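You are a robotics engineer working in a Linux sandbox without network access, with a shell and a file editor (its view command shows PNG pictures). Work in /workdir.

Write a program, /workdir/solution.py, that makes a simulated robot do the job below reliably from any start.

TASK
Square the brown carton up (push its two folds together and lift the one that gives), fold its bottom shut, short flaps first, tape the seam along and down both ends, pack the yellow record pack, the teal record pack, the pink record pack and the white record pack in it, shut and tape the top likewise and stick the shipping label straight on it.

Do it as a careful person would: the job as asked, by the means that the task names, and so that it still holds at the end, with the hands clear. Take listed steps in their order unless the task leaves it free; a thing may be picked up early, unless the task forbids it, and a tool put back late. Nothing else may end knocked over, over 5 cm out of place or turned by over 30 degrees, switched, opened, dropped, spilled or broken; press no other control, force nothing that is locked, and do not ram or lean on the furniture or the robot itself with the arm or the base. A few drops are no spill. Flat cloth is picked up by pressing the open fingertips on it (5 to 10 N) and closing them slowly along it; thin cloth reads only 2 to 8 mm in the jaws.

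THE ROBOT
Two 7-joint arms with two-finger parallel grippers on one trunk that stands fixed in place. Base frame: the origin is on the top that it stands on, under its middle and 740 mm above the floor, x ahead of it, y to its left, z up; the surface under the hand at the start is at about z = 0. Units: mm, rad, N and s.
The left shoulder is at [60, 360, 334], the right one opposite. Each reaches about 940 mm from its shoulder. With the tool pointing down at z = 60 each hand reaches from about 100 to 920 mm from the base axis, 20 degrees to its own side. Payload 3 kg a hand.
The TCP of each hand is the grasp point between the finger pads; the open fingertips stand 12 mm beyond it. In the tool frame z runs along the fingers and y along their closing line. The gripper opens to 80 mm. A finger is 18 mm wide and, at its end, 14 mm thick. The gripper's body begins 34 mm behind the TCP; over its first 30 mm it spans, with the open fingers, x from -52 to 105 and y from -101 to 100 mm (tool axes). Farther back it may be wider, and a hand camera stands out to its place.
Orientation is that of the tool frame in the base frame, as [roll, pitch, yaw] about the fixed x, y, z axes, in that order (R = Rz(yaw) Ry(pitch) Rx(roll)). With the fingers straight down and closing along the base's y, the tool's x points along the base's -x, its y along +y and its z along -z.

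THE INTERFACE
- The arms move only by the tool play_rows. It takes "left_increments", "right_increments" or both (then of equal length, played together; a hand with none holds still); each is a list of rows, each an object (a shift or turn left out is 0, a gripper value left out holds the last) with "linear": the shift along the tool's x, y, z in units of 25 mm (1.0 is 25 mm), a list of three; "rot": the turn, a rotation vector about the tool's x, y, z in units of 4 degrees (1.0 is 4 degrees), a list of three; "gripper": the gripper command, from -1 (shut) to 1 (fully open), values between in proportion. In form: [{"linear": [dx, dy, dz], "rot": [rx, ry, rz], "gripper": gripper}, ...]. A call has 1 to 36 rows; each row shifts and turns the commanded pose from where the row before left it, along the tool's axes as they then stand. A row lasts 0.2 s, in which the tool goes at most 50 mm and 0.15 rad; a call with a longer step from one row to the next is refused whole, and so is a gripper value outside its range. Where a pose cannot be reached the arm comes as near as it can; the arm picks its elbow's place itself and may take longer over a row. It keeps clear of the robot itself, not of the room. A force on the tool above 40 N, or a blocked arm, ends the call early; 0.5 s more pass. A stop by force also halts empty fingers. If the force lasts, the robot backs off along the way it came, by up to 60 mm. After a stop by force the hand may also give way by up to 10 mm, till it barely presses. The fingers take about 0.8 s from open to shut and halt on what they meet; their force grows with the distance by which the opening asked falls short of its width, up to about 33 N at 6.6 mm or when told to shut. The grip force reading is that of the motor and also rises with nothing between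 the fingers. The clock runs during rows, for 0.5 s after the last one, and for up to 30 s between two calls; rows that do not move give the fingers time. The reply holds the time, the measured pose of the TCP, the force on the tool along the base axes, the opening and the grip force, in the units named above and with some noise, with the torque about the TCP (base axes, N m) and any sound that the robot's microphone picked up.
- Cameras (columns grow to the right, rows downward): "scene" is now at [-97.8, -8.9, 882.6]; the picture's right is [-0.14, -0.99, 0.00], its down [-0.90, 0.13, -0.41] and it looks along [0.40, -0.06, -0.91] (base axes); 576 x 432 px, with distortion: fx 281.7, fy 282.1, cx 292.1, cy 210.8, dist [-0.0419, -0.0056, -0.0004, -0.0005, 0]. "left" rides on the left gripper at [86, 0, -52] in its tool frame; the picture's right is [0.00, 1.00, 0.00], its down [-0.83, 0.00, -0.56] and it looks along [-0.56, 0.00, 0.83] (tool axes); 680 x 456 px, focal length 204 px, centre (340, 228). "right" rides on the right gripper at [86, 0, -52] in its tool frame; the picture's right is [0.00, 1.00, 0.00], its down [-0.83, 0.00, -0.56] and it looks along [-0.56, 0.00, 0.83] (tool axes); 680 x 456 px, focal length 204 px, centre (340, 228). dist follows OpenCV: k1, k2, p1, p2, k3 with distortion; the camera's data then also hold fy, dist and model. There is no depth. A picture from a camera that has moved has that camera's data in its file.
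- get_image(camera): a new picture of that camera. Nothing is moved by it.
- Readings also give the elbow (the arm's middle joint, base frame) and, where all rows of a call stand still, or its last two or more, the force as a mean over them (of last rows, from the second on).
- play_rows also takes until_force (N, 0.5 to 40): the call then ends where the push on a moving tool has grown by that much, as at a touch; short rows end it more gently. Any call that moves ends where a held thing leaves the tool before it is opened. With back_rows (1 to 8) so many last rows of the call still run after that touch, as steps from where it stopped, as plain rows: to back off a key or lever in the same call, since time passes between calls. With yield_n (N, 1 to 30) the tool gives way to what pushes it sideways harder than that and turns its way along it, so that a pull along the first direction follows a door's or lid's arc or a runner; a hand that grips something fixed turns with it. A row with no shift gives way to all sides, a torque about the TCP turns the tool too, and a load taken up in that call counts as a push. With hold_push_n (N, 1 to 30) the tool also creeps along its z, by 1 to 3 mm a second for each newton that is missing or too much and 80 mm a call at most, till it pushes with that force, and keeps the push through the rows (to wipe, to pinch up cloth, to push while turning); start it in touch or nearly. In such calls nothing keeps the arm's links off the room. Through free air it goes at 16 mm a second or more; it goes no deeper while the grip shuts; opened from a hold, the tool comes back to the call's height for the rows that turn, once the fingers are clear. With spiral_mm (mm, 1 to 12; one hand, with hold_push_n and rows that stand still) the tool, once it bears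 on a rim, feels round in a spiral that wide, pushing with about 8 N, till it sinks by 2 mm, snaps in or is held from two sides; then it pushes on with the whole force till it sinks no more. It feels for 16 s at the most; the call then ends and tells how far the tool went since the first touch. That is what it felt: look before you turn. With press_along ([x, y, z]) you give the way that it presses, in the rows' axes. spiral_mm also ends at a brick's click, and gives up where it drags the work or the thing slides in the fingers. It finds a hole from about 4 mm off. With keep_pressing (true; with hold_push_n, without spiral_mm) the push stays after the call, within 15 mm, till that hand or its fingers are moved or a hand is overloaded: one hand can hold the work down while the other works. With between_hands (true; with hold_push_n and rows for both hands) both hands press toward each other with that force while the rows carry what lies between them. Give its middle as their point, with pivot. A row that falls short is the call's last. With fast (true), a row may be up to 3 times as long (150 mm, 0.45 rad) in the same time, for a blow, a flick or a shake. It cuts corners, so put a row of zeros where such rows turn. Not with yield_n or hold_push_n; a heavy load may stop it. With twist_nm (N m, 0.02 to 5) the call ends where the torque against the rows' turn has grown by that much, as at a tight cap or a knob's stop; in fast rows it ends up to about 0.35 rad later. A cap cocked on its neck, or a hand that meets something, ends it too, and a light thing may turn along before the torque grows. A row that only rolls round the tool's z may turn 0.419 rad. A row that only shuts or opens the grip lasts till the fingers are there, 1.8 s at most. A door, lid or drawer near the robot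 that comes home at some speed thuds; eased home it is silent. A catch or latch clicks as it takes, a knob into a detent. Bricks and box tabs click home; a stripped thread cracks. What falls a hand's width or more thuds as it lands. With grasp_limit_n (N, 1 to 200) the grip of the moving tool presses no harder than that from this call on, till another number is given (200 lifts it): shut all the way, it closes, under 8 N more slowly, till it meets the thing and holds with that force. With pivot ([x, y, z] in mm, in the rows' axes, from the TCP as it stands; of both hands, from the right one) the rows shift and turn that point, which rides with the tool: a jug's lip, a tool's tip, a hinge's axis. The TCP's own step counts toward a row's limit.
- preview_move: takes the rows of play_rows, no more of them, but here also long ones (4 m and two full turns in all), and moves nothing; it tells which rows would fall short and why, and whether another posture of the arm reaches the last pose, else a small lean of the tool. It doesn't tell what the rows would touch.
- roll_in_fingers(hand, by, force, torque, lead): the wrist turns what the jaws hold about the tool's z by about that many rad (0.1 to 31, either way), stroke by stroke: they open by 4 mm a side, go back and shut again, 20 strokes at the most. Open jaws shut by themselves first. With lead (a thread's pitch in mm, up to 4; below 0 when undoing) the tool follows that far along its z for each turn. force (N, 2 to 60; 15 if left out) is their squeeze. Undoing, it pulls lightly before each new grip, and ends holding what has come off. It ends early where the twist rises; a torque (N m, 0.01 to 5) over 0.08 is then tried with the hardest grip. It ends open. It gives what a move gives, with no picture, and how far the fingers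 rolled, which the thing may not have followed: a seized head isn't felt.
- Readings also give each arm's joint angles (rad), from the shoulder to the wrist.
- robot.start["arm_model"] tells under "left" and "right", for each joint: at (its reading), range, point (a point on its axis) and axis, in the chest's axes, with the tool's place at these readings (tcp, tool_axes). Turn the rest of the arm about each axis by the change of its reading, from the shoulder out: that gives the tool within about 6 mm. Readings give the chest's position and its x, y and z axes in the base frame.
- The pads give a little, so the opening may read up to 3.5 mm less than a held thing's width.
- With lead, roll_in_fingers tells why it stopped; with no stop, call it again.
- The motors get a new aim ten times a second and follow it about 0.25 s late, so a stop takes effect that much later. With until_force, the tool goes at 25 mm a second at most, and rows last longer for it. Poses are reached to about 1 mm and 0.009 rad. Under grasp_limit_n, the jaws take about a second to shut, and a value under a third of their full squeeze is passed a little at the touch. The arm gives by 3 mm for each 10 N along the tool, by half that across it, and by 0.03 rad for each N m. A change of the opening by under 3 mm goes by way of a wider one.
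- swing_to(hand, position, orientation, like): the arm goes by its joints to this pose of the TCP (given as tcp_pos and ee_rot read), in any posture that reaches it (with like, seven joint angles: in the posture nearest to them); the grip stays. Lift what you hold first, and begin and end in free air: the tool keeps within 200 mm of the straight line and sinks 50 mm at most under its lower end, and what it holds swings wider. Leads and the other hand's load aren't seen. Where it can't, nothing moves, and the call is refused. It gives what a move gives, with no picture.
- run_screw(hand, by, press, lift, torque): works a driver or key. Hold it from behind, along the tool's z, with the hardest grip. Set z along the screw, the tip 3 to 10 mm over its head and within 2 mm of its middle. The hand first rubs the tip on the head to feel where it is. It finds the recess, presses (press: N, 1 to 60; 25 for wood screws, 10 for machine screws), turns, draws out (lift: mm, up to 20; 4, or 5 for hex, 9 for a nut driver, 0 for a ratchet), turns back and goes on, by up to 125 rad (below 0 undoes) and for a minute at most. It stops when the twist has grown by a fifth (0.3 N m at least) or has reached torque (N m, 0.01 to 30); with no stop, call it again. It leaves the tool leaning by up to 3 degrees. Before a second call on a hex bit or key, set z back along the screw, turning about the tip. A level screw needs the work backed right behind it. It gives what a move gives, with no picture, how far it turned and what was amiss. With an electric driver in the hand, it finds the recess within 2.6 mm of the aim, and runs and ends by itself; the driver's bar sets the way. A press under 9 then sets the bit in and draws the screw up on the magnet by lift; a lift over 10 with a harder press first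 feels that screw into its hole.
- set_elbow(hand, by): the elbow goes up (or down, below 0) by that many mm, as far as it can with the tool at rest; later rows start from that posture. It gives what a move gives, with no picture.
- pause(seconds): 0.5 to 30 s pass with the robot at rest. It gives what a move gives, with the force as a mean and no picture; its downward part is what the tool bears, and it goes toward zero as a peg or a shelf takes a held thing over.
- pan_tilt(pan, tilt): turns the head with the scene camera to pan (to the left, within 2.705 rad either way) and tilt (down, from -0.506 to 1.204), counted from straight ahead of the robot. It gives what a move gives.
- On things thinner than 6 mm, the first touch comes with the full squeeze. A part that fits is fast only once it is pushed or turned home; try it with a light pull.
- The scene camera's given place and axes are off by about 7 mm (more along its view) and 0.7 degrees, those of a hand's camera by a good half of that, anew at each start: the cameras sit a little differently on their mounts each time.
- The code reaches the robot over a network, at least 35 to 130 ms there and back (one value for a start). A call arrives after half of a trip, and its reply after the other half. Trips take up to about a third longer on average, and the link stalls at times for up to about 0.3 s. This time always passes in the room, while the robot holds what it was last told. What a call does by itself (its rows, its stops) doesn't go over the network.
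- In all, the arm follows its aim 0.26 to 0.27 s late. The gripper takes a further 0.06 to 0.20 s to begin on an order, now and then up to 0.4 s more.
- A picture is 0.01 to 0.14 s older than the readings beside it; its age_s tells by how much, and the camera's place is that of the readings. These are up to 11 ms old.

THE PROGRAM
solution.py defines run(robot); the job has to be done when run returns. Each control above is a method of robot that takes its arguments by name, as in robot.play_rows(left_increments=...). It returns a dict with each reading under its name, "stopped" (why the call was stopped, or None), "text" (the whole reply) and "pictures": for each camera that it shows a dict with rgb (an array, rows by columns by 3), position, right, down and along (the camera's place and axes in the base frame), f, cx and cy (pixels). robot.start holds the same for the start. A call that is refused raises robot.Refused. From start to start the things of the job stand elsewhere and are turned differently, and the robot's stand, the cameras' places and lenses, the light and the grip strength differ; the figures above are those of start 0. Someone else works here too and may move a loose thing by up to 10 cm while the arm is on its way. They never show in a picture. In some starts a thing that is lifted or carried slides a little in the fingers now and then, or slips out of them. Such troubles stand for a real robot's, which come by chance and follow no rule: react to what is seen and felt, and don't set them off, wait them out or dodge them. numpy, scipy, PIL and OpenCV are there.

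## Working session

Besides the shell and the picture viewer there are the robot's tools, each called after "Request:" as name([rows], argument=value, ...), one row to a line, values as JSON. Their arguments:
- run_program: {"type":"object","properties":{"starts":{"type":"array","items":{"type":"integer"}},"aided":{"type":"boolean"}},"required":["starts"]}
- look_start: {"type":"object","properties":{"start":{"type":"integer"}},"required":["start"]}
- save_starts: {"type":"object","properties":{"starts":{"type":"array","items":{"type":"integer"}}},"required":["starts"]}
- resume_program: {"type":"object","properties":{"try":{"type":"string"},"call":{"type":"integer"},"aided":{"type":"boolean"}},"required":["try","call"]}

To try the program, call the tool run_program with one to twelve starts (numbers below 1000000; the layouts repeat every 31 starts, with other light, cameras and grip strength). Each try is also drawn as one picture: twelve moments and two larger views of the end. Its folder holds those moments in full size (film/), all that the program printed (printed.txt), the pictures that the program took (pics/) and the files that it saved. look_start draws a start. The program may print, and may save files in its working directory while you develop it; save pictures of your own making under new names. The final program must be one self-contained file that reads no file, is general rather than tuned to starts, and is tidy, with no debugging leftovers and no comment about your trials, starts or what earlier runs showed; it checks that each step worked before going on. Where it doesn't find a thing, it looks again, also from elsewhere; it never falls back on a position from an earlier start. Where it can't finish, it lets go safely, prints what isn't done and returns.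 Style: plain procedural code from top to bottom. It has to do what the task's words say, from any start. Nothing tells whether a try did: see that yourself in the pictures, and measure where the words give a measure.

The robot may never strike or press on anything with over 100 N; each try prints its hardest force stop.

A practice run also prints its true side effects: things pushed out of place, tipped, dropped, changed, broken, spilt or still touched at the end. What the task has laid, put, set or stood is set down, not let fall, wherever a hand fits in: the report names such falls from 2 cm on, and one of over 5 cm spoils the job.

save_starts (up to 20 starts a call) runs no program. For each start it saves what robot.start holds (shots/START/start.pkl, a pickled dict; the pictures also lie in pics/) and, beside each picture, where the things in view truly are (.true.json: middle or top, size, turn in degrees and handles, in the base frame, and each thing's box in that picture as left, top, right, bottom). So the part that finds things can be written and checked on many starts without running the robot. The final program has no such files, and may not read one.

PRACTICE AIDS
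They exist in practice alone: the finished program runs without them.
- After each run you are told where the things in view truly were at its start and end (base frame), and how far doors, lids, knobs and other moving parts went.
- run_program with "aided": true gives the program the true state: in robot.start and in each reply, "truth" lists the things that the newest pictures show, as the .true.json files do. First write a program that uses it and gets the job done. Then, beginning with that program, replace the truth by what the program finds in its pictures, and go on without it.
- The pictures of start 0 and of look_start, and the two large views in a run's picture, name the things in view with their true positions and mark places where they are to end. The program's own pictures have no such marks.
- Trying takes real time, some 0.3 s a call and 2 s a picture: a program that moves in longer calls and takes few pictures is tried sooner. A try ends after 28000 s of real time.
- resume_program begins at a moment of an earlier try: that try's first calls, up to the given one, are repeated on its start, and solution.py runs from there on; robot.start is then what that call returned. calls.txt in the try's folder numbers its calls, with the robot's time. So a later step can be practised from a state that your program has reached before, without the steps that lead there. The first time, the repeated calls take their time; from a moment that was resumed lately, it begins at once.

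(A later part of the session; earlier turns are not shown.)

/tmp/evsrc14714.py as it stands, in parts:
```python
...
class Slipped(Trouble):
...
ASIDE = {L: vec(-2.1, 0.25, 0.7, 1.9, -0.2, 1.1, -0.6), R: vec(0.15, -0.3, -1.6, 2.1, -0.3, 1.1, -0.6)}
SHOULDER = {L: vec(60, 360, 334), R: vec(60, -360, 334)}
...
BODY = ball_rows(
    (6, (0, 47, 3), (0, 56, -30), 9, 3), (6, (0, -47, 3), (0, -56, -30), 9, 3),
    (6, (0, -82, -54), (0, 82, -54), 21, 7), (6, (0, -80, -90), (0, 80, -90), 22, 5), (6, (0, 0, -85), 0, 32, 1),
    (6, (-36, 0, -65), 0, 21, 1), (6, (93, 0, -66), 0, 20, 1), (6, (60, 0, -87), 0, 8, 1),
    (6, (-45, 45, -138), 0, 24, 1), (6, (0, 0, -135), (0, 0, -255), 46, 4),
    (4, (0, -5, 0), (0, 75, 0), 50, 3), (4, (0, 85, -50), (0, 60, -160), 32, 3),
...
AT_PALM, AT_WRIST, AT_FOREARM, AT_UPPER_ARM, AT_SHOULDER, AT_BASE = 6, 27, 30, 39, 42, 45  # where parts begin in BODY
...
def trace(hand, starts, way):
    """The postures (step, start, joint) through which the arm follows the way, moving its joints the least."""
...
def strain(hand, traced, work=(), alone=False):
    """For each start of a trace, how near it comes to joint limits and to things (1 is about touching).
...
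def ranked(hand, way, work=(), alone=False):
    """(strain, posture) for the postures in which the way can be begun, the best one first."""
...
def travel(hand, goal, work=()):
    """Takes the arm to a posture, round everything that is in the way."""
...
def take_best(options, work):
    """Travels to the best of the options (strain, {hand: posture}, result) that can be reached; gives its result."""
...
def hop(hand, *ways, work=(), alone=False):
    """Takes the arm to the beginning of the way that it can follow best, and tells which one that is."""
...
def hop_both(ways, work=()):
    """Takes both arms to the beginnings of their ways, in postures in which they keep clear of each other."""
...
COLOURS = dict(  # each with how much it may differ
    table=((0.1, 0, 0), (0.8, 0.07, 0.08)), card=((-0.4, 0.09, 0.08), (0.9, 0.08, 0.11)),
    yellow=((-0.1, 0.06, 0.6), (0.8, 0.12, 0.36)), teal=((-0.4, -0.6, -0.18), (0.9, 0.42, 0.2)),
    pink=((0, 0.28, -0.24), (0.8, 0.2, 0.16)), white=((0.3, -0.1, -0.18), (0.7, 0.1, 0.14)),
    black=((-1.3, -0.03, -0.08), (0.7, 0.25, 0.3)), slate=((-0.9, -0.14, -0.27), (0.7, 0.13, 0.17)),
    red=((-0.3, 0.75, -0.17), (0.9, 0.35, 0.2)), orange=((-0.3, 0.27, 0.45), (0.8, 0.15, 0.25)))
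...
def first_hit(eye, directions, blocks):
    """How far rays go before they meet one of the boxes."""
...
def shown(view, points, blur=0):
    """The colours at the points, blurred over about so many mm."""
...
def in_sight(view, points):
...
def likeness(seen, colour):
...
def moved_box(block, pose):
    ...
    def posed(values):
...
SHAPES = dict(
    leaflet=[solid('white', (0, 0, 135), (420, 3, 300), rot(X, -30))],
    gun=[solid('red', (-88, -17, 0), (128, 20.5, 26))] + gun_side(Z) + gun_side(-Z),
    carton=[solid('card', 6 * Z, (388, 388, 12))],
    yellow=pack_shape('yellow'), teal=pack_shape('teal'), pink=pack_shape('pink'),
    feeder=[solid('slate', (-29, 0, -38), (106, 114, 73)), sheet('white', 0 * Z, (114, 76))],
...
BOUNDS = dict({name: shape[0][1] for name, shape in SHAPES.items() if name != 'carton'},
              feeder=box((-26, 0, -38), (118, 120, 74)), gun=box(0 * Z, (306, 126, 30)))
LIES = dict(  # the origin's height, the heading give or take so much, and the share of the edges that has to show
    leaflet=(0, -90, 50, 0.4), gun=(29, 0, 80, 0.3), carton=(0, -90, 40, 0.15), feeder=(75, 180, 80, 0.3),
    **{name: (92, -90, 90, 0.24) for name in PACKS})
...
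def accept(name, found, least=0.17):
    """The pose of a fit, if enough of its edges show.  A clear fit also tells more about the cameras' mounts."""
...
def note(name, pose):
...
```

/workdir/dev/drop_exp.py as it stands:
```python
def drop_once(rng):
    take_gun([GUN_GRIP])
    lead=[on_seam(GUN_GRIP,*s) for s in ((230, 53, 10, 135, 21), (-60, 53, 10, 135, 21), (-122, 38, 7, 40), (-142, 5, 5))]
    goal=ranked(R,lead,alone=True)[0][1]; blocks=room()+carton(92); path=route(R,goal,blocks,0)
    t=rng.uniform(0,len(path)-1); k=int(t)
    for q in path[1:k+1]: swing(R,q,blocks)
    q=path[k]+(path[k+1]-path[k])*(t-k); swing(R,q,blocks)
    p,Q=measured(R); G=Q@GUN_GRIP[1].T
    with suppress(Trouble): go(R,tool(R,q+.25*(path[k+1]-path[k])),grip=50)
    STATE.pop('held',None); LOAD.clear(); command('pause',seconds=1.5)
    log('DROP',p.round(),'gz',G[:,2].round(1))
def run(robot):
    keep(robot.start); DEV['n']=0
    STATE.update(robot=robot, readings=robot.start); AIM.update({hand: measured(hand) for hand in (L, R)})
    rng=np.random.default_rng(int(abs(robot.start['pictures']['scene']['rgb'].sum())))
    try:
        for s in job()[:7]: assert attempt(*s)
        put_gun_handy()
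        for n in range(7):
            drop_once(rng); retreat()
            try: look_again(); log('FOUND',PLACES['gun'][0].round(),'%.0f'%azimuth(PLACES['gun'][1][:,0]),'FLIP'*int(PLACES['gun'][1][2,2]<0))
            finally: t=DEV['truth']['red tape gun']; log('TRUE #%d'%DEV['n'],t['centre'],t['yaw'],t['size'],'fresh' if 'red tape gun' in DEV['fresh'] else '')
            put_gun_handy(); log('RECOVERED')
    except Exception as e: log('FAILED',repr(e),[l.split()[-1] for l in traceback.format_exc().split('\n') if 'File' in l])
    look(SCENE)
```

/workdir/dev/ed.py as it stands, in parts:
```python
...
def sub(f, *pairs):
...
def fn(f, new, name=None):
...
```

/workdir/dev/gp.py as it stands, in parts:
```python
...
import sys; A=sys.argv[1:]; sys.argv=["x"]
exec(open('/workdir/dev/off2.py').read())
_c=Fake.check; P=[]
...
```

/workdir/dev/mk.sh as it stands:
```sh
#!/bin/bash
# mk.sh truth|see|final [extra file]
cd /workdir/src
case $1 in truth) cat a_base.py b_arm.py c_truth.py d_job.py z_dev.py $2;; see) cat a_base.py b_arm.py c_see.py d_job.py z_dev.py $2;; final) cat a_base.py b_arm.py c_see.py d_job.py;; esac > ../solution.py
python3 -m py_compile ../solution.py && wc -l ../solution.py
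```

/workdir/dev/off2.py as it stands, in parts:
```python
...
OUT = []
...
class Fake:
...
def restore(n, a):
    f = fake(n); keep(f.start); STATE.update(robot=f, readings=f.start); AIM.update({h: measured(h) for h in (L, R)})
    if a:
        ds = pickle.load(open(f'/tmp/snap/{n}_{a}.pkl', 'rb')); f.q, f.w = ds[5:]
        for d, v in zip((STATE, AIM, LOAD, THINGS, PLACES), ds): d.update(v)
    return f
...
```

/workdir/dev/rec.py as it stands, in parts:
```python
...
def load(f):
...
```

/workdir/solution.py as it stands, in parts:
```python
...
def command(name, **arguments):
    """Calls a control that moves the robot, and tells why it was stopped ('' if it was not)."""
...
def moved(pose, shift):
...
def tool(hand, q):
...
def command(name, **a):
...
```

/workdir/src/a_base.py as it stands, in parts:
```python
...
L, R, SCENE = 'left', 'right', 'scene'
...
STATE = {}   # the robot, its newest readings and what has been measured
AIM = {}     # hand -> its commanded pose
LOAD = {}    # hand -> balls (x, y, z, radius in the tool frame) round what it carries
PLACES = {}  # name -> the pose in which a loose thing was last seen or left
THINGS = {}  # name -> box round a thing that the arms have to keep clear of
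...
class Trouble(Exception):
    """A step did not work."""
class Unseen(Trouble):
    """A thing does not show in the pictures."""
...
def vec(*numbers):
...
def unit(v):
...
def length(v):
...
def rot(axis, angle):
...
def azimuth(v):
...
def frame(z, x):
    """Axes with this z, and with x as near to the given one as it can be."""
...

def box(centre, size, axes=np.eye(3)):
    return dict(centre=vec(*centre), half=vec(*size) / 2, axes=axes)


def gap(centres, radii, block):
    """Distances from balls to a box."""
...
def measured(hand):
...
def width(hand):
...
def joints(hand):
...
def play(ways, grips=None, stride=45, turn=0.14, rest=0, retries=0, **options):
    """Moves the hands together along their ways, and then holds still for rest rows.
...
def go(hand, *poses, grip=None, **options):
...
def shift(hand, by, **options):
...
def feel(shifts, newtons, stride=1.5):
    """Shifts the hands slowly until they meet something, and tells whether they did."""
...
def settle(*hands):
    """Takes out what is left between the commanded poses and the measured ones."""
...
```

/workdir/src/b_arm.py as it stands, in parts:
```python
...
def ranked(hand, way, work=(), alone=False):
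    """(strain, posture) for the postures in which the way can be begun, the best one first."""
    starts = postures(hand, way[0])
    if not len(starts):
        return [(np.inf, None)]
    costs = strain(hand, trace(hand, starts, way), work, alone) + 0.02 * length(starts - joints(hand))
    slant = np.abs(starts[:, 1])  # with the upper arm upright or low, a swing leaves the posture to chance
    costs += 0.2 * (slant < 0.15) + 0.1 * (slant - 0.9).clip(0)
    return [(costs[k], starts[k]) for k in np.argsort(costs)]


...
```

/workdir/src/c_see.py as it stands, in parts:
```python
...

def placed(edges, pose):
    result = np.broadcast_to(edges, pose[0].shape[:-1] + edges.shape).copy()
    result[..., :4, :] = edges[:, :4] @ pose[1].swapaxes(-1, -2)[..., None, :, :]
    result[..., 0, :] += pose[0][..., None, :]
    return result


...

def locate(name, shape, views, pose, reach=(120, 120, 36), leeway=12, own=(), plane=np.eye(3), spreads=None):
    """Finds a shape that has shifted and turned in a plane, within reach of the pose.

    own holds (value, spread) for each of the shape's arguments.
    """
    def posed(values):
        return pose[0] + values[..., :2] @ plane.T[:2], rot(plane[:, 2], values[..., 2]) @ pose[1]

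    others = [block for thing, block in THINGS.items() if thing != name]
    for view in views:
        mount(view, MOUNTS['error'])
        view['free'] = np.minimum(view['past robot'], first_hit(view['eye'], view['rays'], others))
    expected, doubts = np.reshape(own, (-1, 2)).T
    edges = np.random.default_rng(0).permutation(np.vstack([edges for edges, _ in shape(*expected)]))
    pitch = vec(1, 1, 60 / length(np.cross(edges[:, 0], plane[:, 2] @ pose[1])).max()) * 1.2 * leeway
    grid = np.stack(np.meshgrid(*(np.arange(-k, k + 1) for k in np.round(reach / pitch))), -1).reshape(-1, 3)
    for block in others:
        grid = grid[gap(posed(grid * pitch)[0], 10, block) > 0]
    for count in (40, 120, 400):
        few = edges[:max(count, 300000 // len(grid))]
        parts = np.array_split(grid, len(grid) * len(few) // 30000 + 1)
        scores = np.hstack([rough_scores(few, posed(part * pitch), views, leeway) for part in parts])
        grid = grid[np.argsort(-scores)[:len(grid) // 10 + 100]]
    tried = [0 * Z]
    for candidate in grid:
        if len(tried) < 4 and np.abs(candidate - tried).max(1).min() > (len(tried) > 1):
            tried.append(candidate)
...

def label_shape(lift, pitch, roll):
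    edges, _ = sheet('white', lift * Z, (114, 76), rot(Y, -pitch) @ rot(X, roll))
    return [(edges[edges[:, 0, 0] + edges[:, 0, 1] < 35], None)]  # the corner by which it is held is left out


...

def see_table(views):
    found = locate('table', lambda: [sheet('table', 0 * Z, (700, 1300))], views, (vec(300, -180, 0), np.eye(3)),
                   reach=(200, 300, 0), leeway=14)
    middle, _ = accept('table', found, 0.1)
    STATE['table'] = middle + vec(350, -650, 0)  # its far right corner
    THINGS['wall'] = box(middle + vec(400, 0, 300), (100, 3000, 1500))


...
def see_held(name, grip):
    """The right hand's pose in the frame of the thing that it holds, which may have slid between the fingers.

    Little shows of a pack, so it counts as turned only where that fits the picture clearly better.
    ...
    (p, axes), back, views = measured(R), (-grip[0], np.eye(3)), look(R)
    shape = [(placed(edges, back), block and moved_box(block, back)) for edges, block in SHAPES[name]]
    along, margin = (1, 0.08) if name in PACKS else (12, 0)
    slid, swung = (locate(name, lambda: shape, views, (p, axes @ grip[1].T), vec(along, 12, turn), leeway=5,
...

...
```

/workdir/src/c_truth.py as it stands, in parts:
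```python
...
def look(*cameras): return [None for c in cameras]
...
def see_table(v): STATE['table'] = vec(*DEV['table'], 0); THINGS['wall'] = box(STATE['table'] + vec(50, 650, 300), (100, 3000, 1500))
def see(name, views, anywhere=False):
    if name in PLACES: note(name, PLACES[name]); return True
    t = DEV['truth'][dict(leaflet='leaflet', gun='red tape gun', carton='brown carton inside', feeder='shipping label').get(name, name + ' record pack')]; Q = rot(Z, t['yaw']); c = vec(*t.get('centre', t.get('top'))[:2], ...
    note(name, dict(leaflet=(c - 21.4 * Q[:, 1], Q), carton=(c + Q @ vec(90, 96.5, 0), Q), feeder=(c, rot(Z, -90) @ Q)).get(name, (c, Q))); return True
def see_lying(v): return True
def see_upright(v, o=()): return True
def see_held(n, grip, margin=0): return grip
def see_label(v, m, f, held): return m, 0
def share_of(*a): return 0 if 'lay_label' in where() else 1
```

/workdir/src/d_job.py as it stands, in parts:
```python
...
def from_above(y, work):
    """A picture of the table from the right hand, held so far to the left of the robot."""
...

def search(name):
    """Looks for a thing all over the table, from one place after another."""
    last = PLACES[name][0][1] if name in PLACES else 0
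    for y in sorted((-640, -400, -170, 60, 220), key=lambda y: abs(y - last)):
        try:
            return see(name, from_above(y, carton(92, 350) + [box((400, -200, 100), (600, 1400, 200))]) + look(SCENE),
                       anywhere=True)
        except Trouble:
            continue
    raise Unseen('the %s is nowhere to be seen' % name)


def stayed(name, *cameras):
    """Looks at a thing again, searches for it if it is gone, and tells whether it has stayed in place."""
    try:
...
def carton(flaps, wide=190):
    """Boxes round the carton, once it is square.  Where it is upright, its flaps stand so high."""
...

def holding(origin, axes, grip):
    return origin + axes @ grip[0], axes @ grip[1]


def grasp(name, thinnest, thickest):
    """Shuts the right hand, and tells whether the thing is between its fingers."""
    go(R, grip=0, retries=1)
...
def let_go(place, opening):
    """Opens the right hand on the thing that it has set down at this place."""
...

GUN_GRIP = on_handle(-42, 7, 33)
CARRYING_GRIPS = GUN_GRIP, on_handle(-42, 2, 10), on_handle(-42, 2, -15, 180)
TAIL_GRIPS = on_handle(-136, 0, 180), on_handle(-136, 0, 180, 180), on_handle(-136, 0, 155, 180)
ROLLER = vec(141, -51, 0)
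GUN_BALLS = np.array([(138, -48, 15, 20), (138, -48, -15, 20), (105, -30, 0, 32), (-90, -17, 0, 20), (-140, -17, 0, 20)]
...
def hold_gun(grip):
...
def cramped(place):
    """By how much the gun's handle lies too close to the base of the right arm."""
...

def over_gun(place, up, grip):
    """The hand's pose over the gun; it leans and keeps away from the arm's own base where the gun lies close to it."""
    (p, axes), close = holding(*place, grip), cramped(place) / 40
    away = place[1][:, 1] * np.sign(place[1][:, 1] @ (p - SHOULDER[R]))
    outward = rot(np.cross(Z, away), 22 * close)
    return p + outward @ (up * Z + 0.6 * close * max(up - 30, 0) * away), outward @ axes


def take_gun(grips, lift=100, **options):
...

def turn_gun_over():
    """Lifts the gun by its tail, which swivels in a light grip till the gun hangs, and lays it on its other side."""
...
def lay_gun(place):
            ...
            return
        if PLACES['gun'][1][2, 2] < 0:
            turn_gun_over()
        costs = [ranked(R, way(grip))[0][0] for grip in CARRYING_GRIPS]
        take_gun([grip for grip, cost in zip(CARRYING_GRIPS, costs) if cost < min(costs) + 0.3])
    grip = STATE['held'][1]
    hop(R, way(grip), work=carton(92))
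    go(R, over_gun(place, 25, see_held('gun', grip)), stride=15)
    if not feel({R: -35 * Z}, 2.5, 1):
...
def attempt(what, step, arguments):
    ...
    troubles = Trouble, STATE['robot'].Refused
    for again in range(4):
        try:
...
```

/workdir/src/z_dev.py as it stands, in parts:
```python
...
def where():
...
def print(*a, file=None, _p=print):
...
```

View /tmp/m.png

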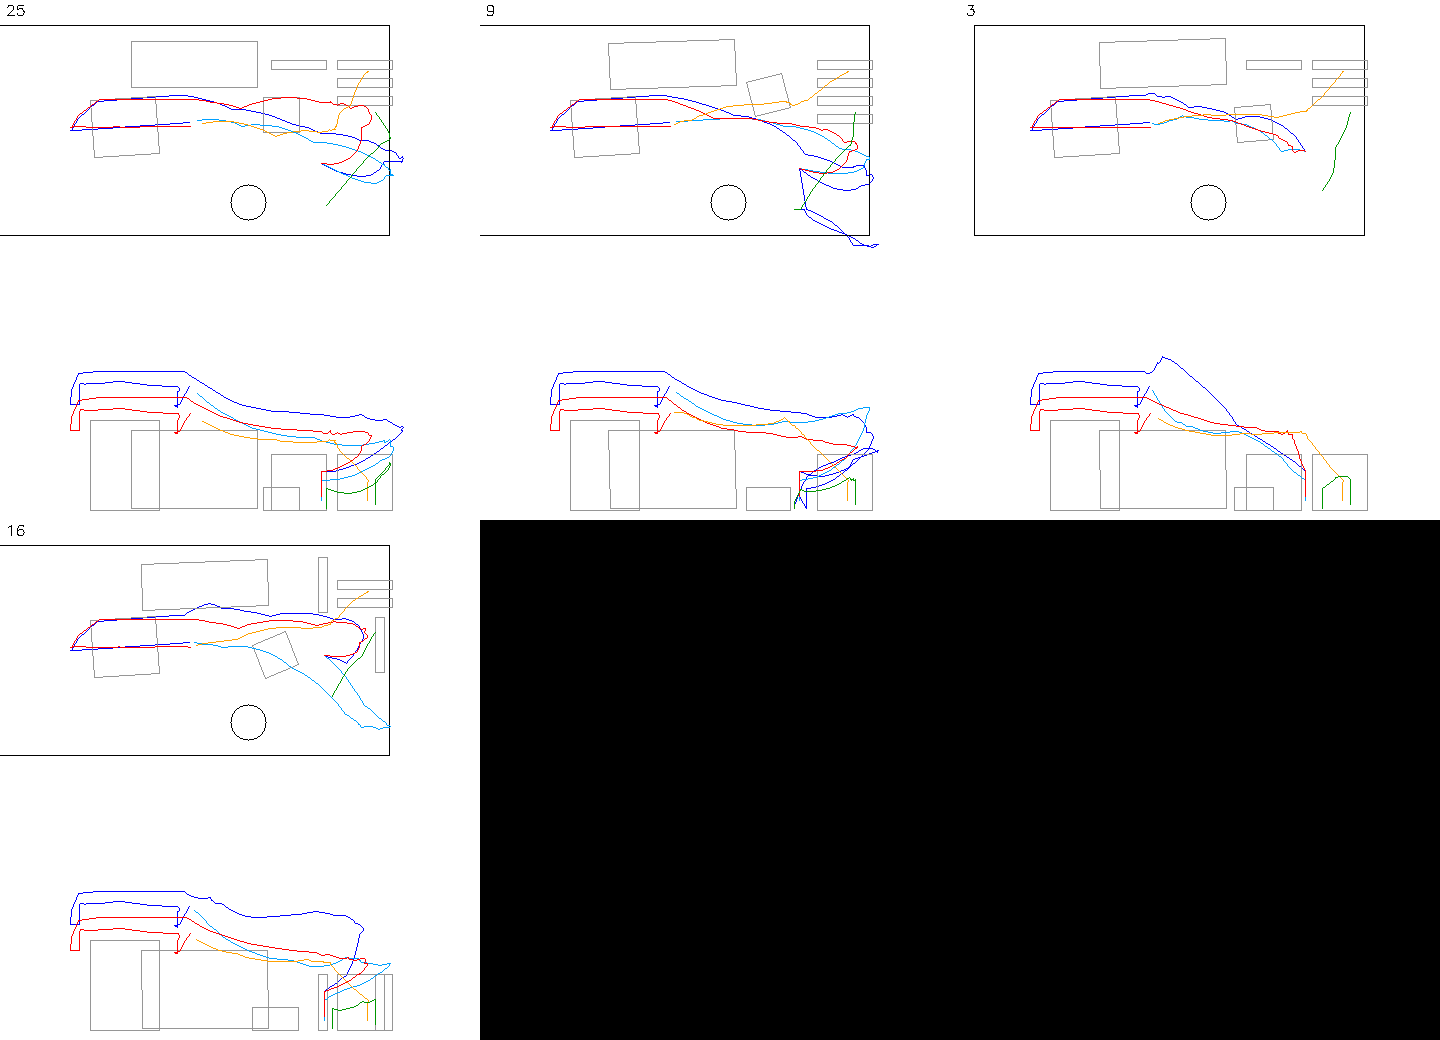

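```bash
cd /workdir/dev; cat > /tmp/w.py <<'E'
import pickle,glob
for r in ('064_start25','070_start57','070_start61','070_start117','074_start10','074_start20','074_start25'):
    d=pickle.load(open(sorted(glob.glob(f'/workdir/runs/{r}/rec_*.pkl'))[-1],'rb')); print(r,d['known'].get('red tape gun'))
E
python3 /tmp/w.py | cut -c1-420; for r in 070_start57 070_start61 070_start117; do grep -B2 "left the tool" ../runs/$r/log.txt | head -3| cut -c1-130; done
```

```text
064_start25 {'name': 'red tape gun', 'centre': [156.0, -603.0, 29.0], 'size': [307.0, 125.0, 58.0], 'yaw': 0.0, 'tilt': 0, 'foot_top_z': [0.0, 58.0], 'handles': [[62.0, -620.0, 29.0]]}
070_start57 {'name': 'red tape gun', 'centre': [256.0, 472.0, 49.0], 'size': [307.0, 125.0, 58.0], 'yaw': -123.0, 'tilt': 67, 'foot_top_z': [-104.0, 202.0], 'handles': [[261.0, 512.0, -37.0]]}
070_start61 {'name': 'red tape gun', 'centre': [270.0, -876.0, 29.0], 'size': [307.0, 125.0, 58.0], 'yaw': 2.0, 'tilt': 0, 'foot_top_z': [0.0, 58.0], 'handles': [[177.0, -896.0, 29.0]]}
070_start117 {'name': 'red tape gun', 'centre': [292.0, -874.0, 29.0], 'size': [307.0, 125.0, 58.0], 'yaw': -45.0, 'tilt': 0, 'foot_top_z': [0.0, 58.0], 'handles': [[214.0, -820.0, 29.0]]}
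074_start10 {'name': 'red tape gun', 'centre': [153.0, -921.0, 52.0], 'size': [307.0, 125.0, 58.0], 'yaw': 104.0, 'tilt': 90, 'foot_top_z': [-55.0, 159.0], 'handles': [[176.0, -1012.0, 39.0]]}
074_start20 {'name': 'red tape gun', 'centre': [205.0, -328.0, 29.0], 'size': [307.0, 125.0, 58.0], 'yaw': -96.0, 'tilt': 0, 'foot_top_z': [0.0, 58.0], 'handles': [[196.0, -234.0, 29.0]]}
074_start25 {'name': 'red tape gun', 'centre': [107.0, -914.0, 27.0], 'size': [307.0, 125.0, 58.0], 'yaw': 104.0, 'tilt': 176, 'foot_top_z': [-13.0, 68.0], 'handles': [[113.0, -1009.0, 21.0]]}
    see#181 gun [337. 223.] 42 sh36 [ 1. -1. -2.]
#182 381 tape r(332,211,425) F(0,-1,1) w0   {'heard': 'thud'}
#183 382 tape r(332,211,425) F(0,1,0) w0  STOP stopped in row 2 (right hand): the held thing left the tool; the commanded pose is 
#399 825 tape/take_gun/grasp r(118,-614,35) F(0,1,4) w22   
#400 826 tape/take_gun r(116,-614,133) F(1,0,-5) w22   
#401 831 tape  STOP stopped (right hand): the held thing left the tool; the commanded pose is now the measured one {'heard': 'thud
#514 1060 put_gun_back/lay_gun/take_gun/grasp r(427,-771,36) F(0,-1,0) w22   
#515 1062 put_gun_back/lay_gun/take_gun r(428,-770,136) F(0,0,-3) w22   
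#517 1066 put_gun_back/lay_gun/hop  STOP stopped (right hand): the held thing left the tool; the commanded pose is now the measure
```

```bash
cd /workdir/dev; cat > _e.py <<'E'
from ed import *
sub('c_see','''def placed(edges, pose):''','''def drum(colour, centre, radius, thick):
    """The round face of a cylinder that stands along z."""
    edges = []
    for out in rot(Z, np.arange(0, 360, 12)) @ X:
        for end in (Z, -Z):
            edges.append((centre + radius * out + thick / 2 * end, np.cross(end, out), out, end, *COLOURS[colour]))
            edges += [(centre + radius * out + share * thick * end, end, *rot(end, vec(6, -6)) @ out, *COLOURS[colour])
                      for share in (-0.4, -0.2, 0, 0.2, 0.4)]
    return np.array(edges), None


def placed(edges, pose):''',
'''def locate(name, shape,''','''def moved_shape(shape, pose):
    return [(placed(edges, pose), block and moved_box(block, pose)) for edges, block in shape]


def locate(name, shape,''',
'''    shape = [(placed(edges, back), block and moved_box(block, back)) for edges, block in SHAPES[name]]
''','''    shape = moved_shape(SHAPES[name], back)
''',
'''def label_shape(''','''HANDLE = vec(-88, -17, 0)
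WHOLE_GUN = SHAPES['gun'] + [drum('orange', vec(36.3, 10, 0), 53.7, 49)]


def tilted(height, pitch, roll):
    """The pose of a gun whose handle is so high above the origin."""
    axes = rot(Y, -pitch) @ rot(X, roll)
    return height * Z - axes @ HANDLE, axes


def label_shape(''',
'''def see_table(views):''','''def red_spot(view):
    """The place round which most of the tape gun's red shows."""
    grid = np.moveaxis(np.mgrid[-60:640:8, -1120:480:8, 45:46][..., 0], 0, -1)
    red = in_sight(view, grid) & (likeness(shown(view, grid, 3), np.array(COLOURS['red'])) > 0.7)
    others = [block for thing, block in THINGS.items() if thing not in ('gun', 'feeder')]
    red &= first_hit(view['eye'], unit(grid - view['eye']), others) > length(grid - view['eye']) + 60
    amount = cv2.GaussianBlur(np.float32(red), None, 6, borderType=cv2.BORDER_CONSTANT)
    if amount.max() < 0.06:
        raise Unseen('the gun is not seen')
    return grid[np.unravel_index(amount.argmax(), amount.shape)] * (X + Y)


def see_fallen_gun(views, spot):
    """Finds the gun near the spot, on either side or edge, or with one end propped up on something."""
    def located(rest, spreads):
        return locate('gun', lambda *own: moved_shape(WHOLE_GUN, tilted(*own)), views, (spot, np.eye(3)),
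                      (140, 140, 180), own=list(zip(rest, spreads)), on_things=True)

    lying = [located(rest, (2, 1, 3)) for rest in ((29, 0, 0), (29, 0, 180), (34, 22, -90), (18, 7, 90))]
    propped = [located((*rest, roll), (20, 12, 20)) for rest in ((42, 22), (85, -15)) for roll in (0, 90, 180, -90)]
    lying, propped = (max(fits, key=lambda found: found['share']) for fits in (lying, propped))
    found = propped if propped['share'] > 1.1 * lying['share'] else lying
    note('gun', holding(*accept('gun', found, 0.3), tilted(*found['values'][3:])))


def see_table(views):''')
fn('c_see','''
def see(name, views, anywhere=False):
    """Finds a thing near its last place or anywhere on the table, and tells whether it has stayed in place."""
    height, heading, turn, least = LIES[name]
    pose, reach = (vec(300, -180, height), rot(Z, heading)), (320, 620, turn)
    if not anywhere:
        pose, reach = PLACES[name], (120, 120, 30)
    found = locate(name, lambda: SHAPES[name], views, pose, reach, leeway=12 if height else 17)
    note(name, accept(name, found, least + 0.04 * anywhere))
    return found['stayed']
''')
sub('c_see',"own=list(zip(rest, spreads)), on_things=True)","own=list(zip(rest, spreads)))",
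'''    for block in others:
        grid = grid[gap(posed(grid * pitch)[0], 10, block) > 0]
''','''    for block in [] if own else others:
        grid = grid[gap(posed(grid * pitch)[0], 10, block) > 0]
''')
sub('d_job','''def holding(origin, axes, grip):
    return origin + axes @ grip[0], axes @ grip[1]


''','')
sub('a_base','''def box(centre''','''def holding(origin, axes, grip):
    """The grip, which is a pose in the frame of a thing, in the base frame."""
    return origin + axes @ grip[0], axes @ grip[1]


def box(centre''')
sub('b_arm','''    costs = strain(hand, trace(hand, starts, way), work, alone) + 0.02 * length(starts - joints(hand))
''','''    costs = strain(hand, trace(hand, starts, way), work, alone)
    costs += (0.1 if hand in LOAD else 0.02) * length(starts - joints(hand))
''')
fn('d_job','''
def search(name):
    """Looks for a thing all over the table and beside it, from one place after another."""
    last = PLACES[name][0][1] if name in PLACES else 0
    work = carton(92, 350) + [box((400, -300, 100), (600, 1600, 200))]
    for y in sorted((-850, -640, -400, -170, 60, 220), key=lambda y: abs(y - last)):
        with suppress(Trouble):
            if name != 'gun':
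                return see(name, from_above(y, work) + look(SCENE), anywhere=True)
            spot = red_spot(*from_above(y, work))
            y = np.clip(spot[1], -780, -30)
            return see_fallen_gun(from_above(y + 90, work) + from_above(y - 90, work) + look(SCENE), spot)
    raise Unseen('the %s is nowhere to be seen' % name)
''')
fn('d_job','''
def on_handle(up, pitch, spin=0, side=0):
    """A grip on the gun's handle from that side of it, with the fingers pitched toward the roller."""
    return vec(-42, -17, 0) + up * rot(X, side) @ Z, rot(X, side) @ rot(Y, -pitch) @ frame(-Z, X) @ rot(Z, spin)
''')
sub('d_job','''GUN_GRIP = on_handle(-42, 7, 33)
CARRYING_GRIPS = GUN_GRIP, on_handle(-42, 2, 10), on_handle(-42, 2, -15, 180)
TAIL_GRIPS = on_handle(-136, 0, 180), on_handle(-136, 0, 180, 180), on_handle(-136, 0, 155, 180)
''','''GUN_GRIP = on_handle(7, 33)
CARRYING_GRIPS = [on_handle(2, 10), GUN_GRIP, on_handle(2, -15, 180)]
SPARE_GRIPS = [on_handle(2, pitch, spin, side) for side in (0, 90, 180, -90) for spin in (0, 180)
               for pitch in ((30, 45) if side == 90 else (-15, 10, 40))]
''')
fn('d_job','''
def over_gun(place, up, grip):
    """The hand's pose over the gun; it leans and keeps away from the arm's own base where the gun lies close to it."""
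    (p, axes), close = holding(*place, grip), cramped(place) / 40
    away = axes[:, 1] * np.sign(axes[:, 1] @ (p - SHOULDER[R]))
    outward = rot(np.cross(Z, away), 22 * close)
    return p + outward @ (up * Z + 0.6 * close * max(up - 30, 0) * away), outward @ axes
''')
fn('d_job','''
def take_gun(grips, spare=()):
    """Lifts the tape gun with the one of the grips that suits the arm best, and tells whether it needed a spare one."""
    def way(grip, *ups):
        return [over_gun(PLACES['gun'], up, grip) for up in ups]

    def clear(p, axes):
        hand = BODY[:AT_FOREARM]
        return axes[2, 2] < -0.4 and gap(p + hand[:, 1:4] @ axes.T, hand[:, 4], *carton(92)).min() > 5

    for _ in range(5):
        grip, makeshift = take_best([(cost + 0.7 * makeshift, {R: q}, (grip, makeshift))
                                     for makeshift, choices in enumerate((grips, spare))
                                     for grip in choices if clear(*way(grip, 0)[0]) for top in (70, 55)
                                     for cost, q in ranked(R, way(grip, top, 30, 0, 30, 100), carton(60))], carton(60))
        go(R, grip=50)
        if not stayed('gun', R):
            continue
        go(R, *way(grip, 35))
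        settle(R)
        go(R, *way(grip, 0), stride=12, retries=1)
        if grasp('gun', 15, 32):
            off = (STATE['held'][1][0] - grip[0]) @ grip[1]
            hold_gun((grip[0] + grip[1] @ (off * (X + Z)), grip[1]))
            go(R, *way(grip, 30, 100), stride=25)
            return makeshift
        go(R, *way(grip, 70), grip=50)
    raise Trouble('the tape gun cannot be gripped')
''')
fn('d_job','''
def hanging(grip):
    """The pose, nose down, in which the hands pass the gun to each other while the right one has this grip."""
    axes = frame(-Z, rot(Z, -70) @ X) @ frame(X, -grip[1][:, 2]).T
    return vec(300, -210, 300) - axes @ HANDLE, axes


def change_grip(new):
    """The left hand takes the gun by its tail and turns it, so that the right hand can grip it anew."""
    def way(grip, *backs):
        p, axes = holding(*hanging(grip), grip)
        return [(p - back * axes[:, 2], axes) for back in backs]

    def on_tail(up, spin=0):
        return vec(300, -210, 348 + up), frame(-Z, rot(Z, 110 + spin) @ X)

    old = STATE['held'][1]
    spin = (azimuth(hanging(new)[1][:, 2]) - azimuth(hanging(old)[1][:, 2]) + 135) % 360 - 135
    turning = [on_tail(0, share * spin) for share in (0, 0.5, 1)]
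    hop_both({L: [on_tail(80)] + turning, R: way(old, 0, 0, 110, 110)}, carton(92))
    old = see_held('gun', old)
    play({L: [on_tail(50)], R: way(old, 0)}, {L: 60}, rest=2)
    settle(L, R)
    go(L, turning[0], stride=10)
    go(L, grip=0)
    if width(L) < 15:
        raise Trouble('the left hand does not get hold of the tape gun')
    try:
        let_go(hanging(new), 60)
        go(R, *way(old, 110), stride=20)
        go(L, *turning)
        hop(R, way(new, 110, 0), work=carton(92))
        go(R, *way(new, 40), stride=20, rest=2)
        settle(R)
        go(R, *way(new, 0), stride=10)
        if not grasp('gun', 15, 32):
            raise Trouble('the right hand does not get hold of the tape gun')
        hold_gun(new)
    finally:
        THINGS.pop('gun', None)
        if R not in LOAD:
            feel({L: -70 * Z}, 3, 4)
        go(L, grip=45, rest=2)
    shift(L, 80 * Z)
    travel(L, ASIDE[L], carton(92) + [moved_box(BOUNDS['gun'], hanging(new))])
''','turn_gun_over')
sub('d_job','''        if PLACES['gun'][1][2, 2] < 0:
            turn_gun_over()
        costs = [ranked(R, way(grip))[0][0] for grip in CARRYING_GRIPS]
        take_gun([grip for grip, cost in zip(CARRYING_GRIPS, costs) if cost < min(costs) + 0.3])
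''','''        costs = [ranked(R, way(grip))[0][0] for grip in CARRYING_GRIPS]
        grips = [grip for grip, cost in zip(CARRYING_GRIPS, costs) if cost < min(costs) + 0.3]
        if take_gun(grips, SPARE_GRIPS):
            change_grip(grips[0])
''',"    for again in range(4):","    for again in range(6):")
E
python3 _e.py; cat > flip.py <<'E'
import sys; A=sys.argv[1:]; sys.argv=["x"]
exec(open('/workdir/dev/off2.py').read())
_w=Fake.reply
def reply(s,stopped=None):
    r=_w(s,stopped)
    if 'change_grip' in where():
        for h in (L,R): r[h+'_width']=s.w[h] or 22
    return r
Fake.reply=reply
def log(*a):
    if 'COST' in str(a[0]): OUT.append('%s:c%s' % (a[1][-14:], a[0].split()[1]))
n=int(A[0])
for side in eval(A[1]):
  for spin in (0,180):
    for pitch in ((30,45) if side==90 else (-15,10,40)):
      for new in eval(A[2]):
        f=restore(n,7); f.q[L]=ASIDE[L].copy(); f.q[R]=vec(0,-.3,-.3,2.3,0,1.1,-.6); f.w[R]=22; STATE['readings']=f.reply(); AIM.update({h:measured(h) for h in (L,R)}); del THINGS['gun']; hold_gun(on_handle(2,pitch,spin,side))
        try: change_grip(CARRYING_GRIPS[new])
        except Trouble as e: OUT.append(str(e))
        print(side,spin,pitch,new,OUT,['%s=%d'%(k[1],v[0]) for k,v in f.worst.items()])
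E
export OMP_NUM_THREADS=1; python3 flip.py 25 "(180,90)" "(0,)" > /tmp/a.txt 2>&1 & python3 flip.py 7 "(-90,)" "(1,2)" > /tmp/b.txt 2>&1; wait; cat /tmp/a.txt /tmp/b.txt | cut -c1-200
```

```text
180 0 -15 0 ['_grip/hop_both:c2010.41', 'no posture of the arms reaches there'] []
180 0 10 0 ['_grip/hop_both:c2010.34', 'no posture of the arms reaches there'] []
180 0 40 0 ['_grip/hop_both:c2014.04', 'no posture of the arms reaches there'] []
180 180 -15 0 ['_grip/hop_both:c2010.29', 'no posture of the arms reaches there'] []
180 180 10 0 ['_grip/hop_both:c2010.44', 'no posture of the arms reaches there'] []
180 180 40 0 ['_grip/hop_both:c2038.16', 'no posture of the arms reaches there'] []
90 0 30 0 ['_grip/hop_both:c0.63'] ['load-L=-11']
90 0 45 0 ['_grip/hop_both:c11.27', 'no posture of the arms reaches there'] []
90 180 30 0 ['_grip/hop_both:c3.14'] ['load-wall=-36', 'load-leaflet=0', 'arms=-10', 'load-L=-11', 'r-gun=-2']
90 180 45 0 ['_grip/hop_both:c12.42', 'no posture of the arms reaches there'] []
-90 0 -15 1 ['_grip/hop_both:c226.98', 'no posture of the arms reaches there'] []
-90 0 -15 2 ['_grip/hop_both:c226.98', 'no posture of the arms reaches there'] []
-90 0 10 1 ['hange_grip/hop:c0.54'] ['load-wall=-8', 'load-L=-11', 'r-gun=5', 'arms=-1']
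-90 0 10 2 ['hange_grip/hop:c226.64', 'no posture of the arms reaches there'] ['load-wall=-8', 'load-L=-11']
-90 0 40 1 ['_grip/hop_both:c3.32', 'hange_grip/hop:c0.52'] ['arms=-10', 'load-L=-11', 'r-gun=5']
-90 0 40 2 ['_grip/hop_both:c3.32', 'hange_grip/hop:c226.63', 'no posture of the arms reaches there'] ['arms=-10', 'load-L=-11', 'r-gun=6']
-90 180 -15 1 ['_grip/hop_both:c226.89', 'no posture of the arms reaches there'] []
-90 180 -15 2 ['_grip/hop_both:c226.89', 'no posture of the arms reaches there'] []
-90 180 10 1 ['_grip/hop_both:c0.54', 'hange_grip/hop:c0.55'] ['load-wall=-66', 'load-leaflet=-13', 'load-L=-11', 'r-gun=5', 'arms=-1']
-90 180 10 2 ['_grip/hop_both:c0.54', 'hange_grip/hop:c226.60', 'no posture of the arms reaches there'] ['load-wall=-66', 'load-leaflet=-13', 'load-L=-11']
-90 180 40 1 ['_grip/hop_both:c49.94', 'no posture of the arms reaches there'] []
-90 180 40 2 ['_grip/hop_both:c49.94', 'no posture of the arms reaches there'] []
```

```bash
cd /workdir/dev; cat > /tmp/w.py <<'E'
import sys; A=sys.argv[1:]; sys.argv=["x"]
exec(open('/workdir/dev/off2.py').read())
f=restore(7,7); del THINGS['gun']
for spot in eval(A[0]):
  spot=vec(*spot); print(spot)
  for az in (-110,-85,-60,-35):
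    out=[]
    for spin in (0,180):
      for pitch in (-15,10,40):
        g=on_handle(2,pitch,spin); axes=frame(-Z,rot(Z,az)@X)@frame(X,-g[1][:,2]).T; p,Q=holding(spot-axes@HANDLE,axes,g)
        out.append(min(9,ranked(R,[(p,Q),(p-100*Q[:,2],Q)],carton(92),True)[0][0]))
    o2=[min(9,ranked(L,[(spot+(48+u)*Z,frame(-Z,rot(Z,az+a0+s*d)@X)) for u,s in ((70,0),(0,0),(0,.5),(0,1),(60,1))],carton(92),True)[0][0]) for a0,d in ((180,180),(180,-180),(180,90),(180,-90))]
    print('  ',az,np.round(out,1),np.round(o2,1))
E
export OMP_NUM_THREADS=1; python3 /tmp/w.py "((300,-190,300),(380,-190,300))" > /tmp/a.txt 2>&1 & python3 /tmp/w.py "((380,-230,270),(340,-190,380))" > /tmp/b.txt 2>&1; wait; cat /tmp/a.txt /tmp/b.txt | cut -c1-200
```

```text
[ 300. -190.  300.]
   -110 [9.  6.6 9.  9.  4.8 9. ] [5.7 0.1 0.1 0.1]
   -85 [0.3 0.7 9.  0.2 0.6 9. ] [9.  0.1 0.1 0.1]
   -60 [9.  0.2 0.1 9.  0.1 0.1] [9.  0.1 0.1 0.1]
   -35 [9.  9.  0.1 9.  9.  0.1] [9.  0.1 0.3 0.1]
[ 380. -190.  300.]
   -110 [0.3 1.  0.8 0.3 1.  0.8] [0.7 0.1 0.1 0.1]
   -85 [5.6 0.2 0.1 5.5 0.1 0.1] [9.  0.1 0.1 0.1]
   -60 [9.  5.1 0.1 9.  9.  0.1] [9.  0.1 0.1 0.1]
   -35 [9 9 9 9 9 9] [9.  0.1 0.2 0.1]
[ 380. -230.  270.]
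   -110 [0.2 0.7 1.1 0.1 0.7 0.9] [0.7 0.2 0.2 0.1]
   -85 [5.6 0.2 0.1 9.  0.1 0.1] [9.  0.1 0.2 0.1]
   -60 [9.  9.  0.1 9.  9.  0.1] [9.  0.2 0.2 0.1]
   -35 [9 9 9 9 9 9] [9.  0.2 0.3 0.2]
[ 340. -190.  380.]
   -110 [9.  3.9 9.  9.  3.9 9. ] [2.  0.1 0.1 0.1]
   -85 [0.2 0.2 0.1 0.1 0.1 0.1] [9.  0.1 0.1 0.1]
   -60 [0.2 0.1 0.1 0.4 0.1 0.1] [9.  0.1 0.1 0.1]
   -35 [9 9 9 9 9 9] [9.  0.1 0.2 0.1]
```

```bash
cd /workdir/dev; cat > _e.py <<'E'
from ed import *
sub('d_job','''SPARE_GRIPS = [on_handle(2, pitch, spin, side) for side in (0, 90, 180, -90) for spin in (0, 180)
               for pitch in ((30, 45) if side == 90 else (-15, 10, 40))]
''','''SPARE_GRIPS = [on_handle(2, 30, 0, 90)] + [on_handle(2, pitch, spin, side) for side in (0, 180, -90)
                                           for pitch, spin in ((5, 0), (30, 0), (-15, 180), (0, 180))]
PASSING = vec(340, -190, 380)  # where the handle is when the hands pass the gun to each other
''',"rot(Z, -70) @ X) @ frame(X","rot(Z, -80) @ X) @ frame(X","vec(300, -210, 300) - axes","PASSING - axes",
"vec(300, -210, 348 + up), frame(-Z, rot(Z, 110 + spin) @ X)","PASSING + (50 + up) * Z, frame(-Z, rot(Z, 100 + spin) @ X)",
"+ 135) % 360 - 135","+ 225) % 360 - 225","feel({L: -70 * Z}, 3, 4)","feel({L: -160 * Z}, 3, 5)")
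sub('/workdir/dev/flip.py',"for spin in (0,180):","for spin in (0,180)[:1+(side!=90)]:","((30,45) if side==90 else (-15,10,40))","((30,) if side==90 else (-15,0) if spin else (5,30))","vec(0,-.3,-.3,2.3,0,1.1,-.6)","ASIDE[R].copy()")
E
python3 _e.py; export OMP_NUM_THREADS=1; python3 flip.py 25 "(180,90,0)" "(0,2)" > /tmp/a.txt 2>&1 & python3 flip.py 7 "(-90,)" "(0,1,2)" > /tmp/b.txt 2>&1; wait; cat /tmp/a.txt /tmp/b.txt | cut -c1-200
```

```text
/workdir/src/b_arm.py:270: UserWarning: Gimbal lock detected. Setting third angle to zero since it is not possible to uniquely determine all angles.
  if all(swing(hand, q, blocks) for a, b in zip(path, path[1:]) for q in legs(hand, a, b)):
<string>:51: UserWarning: Gimbal lock detected. Setting third angle to zero since it is not possible to uniquely determine all angles.
<string>:48: UserWarning: Gimbal lock detected. Setting third angle to zero since it is not possible to uniquely determine all angles.
180 0 5 0 [] ['load-L=-12']
180 0 5 2 [] ['load-L=-12']
180 0 30 0 ['_grip/hop_both:c0.59'] ['load-L=-12']
180 0 30 2 ['_grip/hop_both:c0.59'] ['load-L=-12']
180 180 -15 0 [] ['load-L=-12']
180 180 -15 2 [] ['load-L=-12']
180 180 0 0 [] ['load-L=-12']
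180 180 0 2 [] ['load-L=-12']
90 0 30 0 ['_grip/hop_both:c0.56'] ['load-L=-12']
90 0 30 2 ['_grip/hop_both:c0.56'] ['load-L=-12']
0 0 5 0 [] ['load-L=-12']
0 0 5 2 [] ['load-L=-12']
0 0 30 0 [] ['load-L=-12']
0 0 30 2 [] ['load-L=-12']
0 180 -15 0 [] ['load-L=-12']
0 180 -15 2 [] ['load-L=-12']
0 180 0 0 [] ['load-L=-12']
0 180 0 2 [] ['load-L=-12']
/workdir/src/b_arm.py:270: UserWarning: Gimbal lock detected. Setting third angle to zero since it is not possible to uniquely determine all angles.
  if all(swing(hand, q, blocks) for a, b in zip(path, path[1:]) for q in legs(hand, a, b)):
<string>:51: UserWarning: Gimbal lock detected. Setting third angle to zero since it is not possible to uniquely determine all angles.
<string>:48: UserWarning: Gimbal lock detected. Setting third angle to zero since it is not possible to uniquely determine all angles.
-90 0 5 0 [] ['load-L=-12']
-90 0 5 1 [] ['load-L=-12', 'r-gun=5', 'arms=0']
-90 0 5 2 [] ['load-L=-12']
-90 0 30 0 ['_grip/hop_both:c0.56'] ['load-L=-12']
-90 0 30 1 ['_grip/hop_both:c0.56'] ['load-L=-12', 'r-gun=5', 'arms=0']
-90 0 30 2 ['_grip/hop_both:c0.56'] ['load-L=-12']
-90 180 -15 0 [] ['load-L=-12']
-90 180 -15 1 [] ['load-L=-12', 'r-gun=5', 'arms=0']
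-90 180 -15 2 [] ['load-L=-12']
-90 180 0 0 [] ['load-L=-12']
-90 180 0 1 [] ['load-L=-12', 'r-gun=5', 'arms=0']
-90 180 0 2 [] ['load-L=-12']
```

```bash
cd /workdir/dev; cat > _e.py <<'E'
from ed import *
sub('d_job',"(-15, 180), (0, 180))","(-15, 180), (-3, 180))")
sub('/workdir/dev/drop_exp.py',"""    with suppress(Trouble): go(R,tool(R,q+.25*(path[k+1]-path[k])),grip=50)
    STATE.pop('held',None); LOAD.clear(); command('pause',seconds=1.5)
""","""    STATE.pop('held',None); LOAD.clear()
    with suppress(Trouble): go(R,AIM[R],AIM[R],moved(AIM[R],-70*AIM[R][1][:,2]),grip=80)
    with suppress(Trouble): shift(R,3*Z)
    command('pause',seconds=1.5)
""","t['centre'],t['yaw'],t['size']","t['centre'],t['yaw'],t['tilt'],t['handles']","'FLIP'*int(PLACES['gun'][1][2,2]<0))","'tilt %.0f'%np.degrees(np.arccos(np.clip(PLACES['gun'][1][2,2],-1,1))),(PLACES['gun'][0]+PLACES['gun'][1]@vec(-94,-17,0)).round())","range(7):","range(5):")
E
python3 _e.py; ./mk.sh see /workdir/dev/drop_exp.py
```

```text
2188 ../solution.py
```

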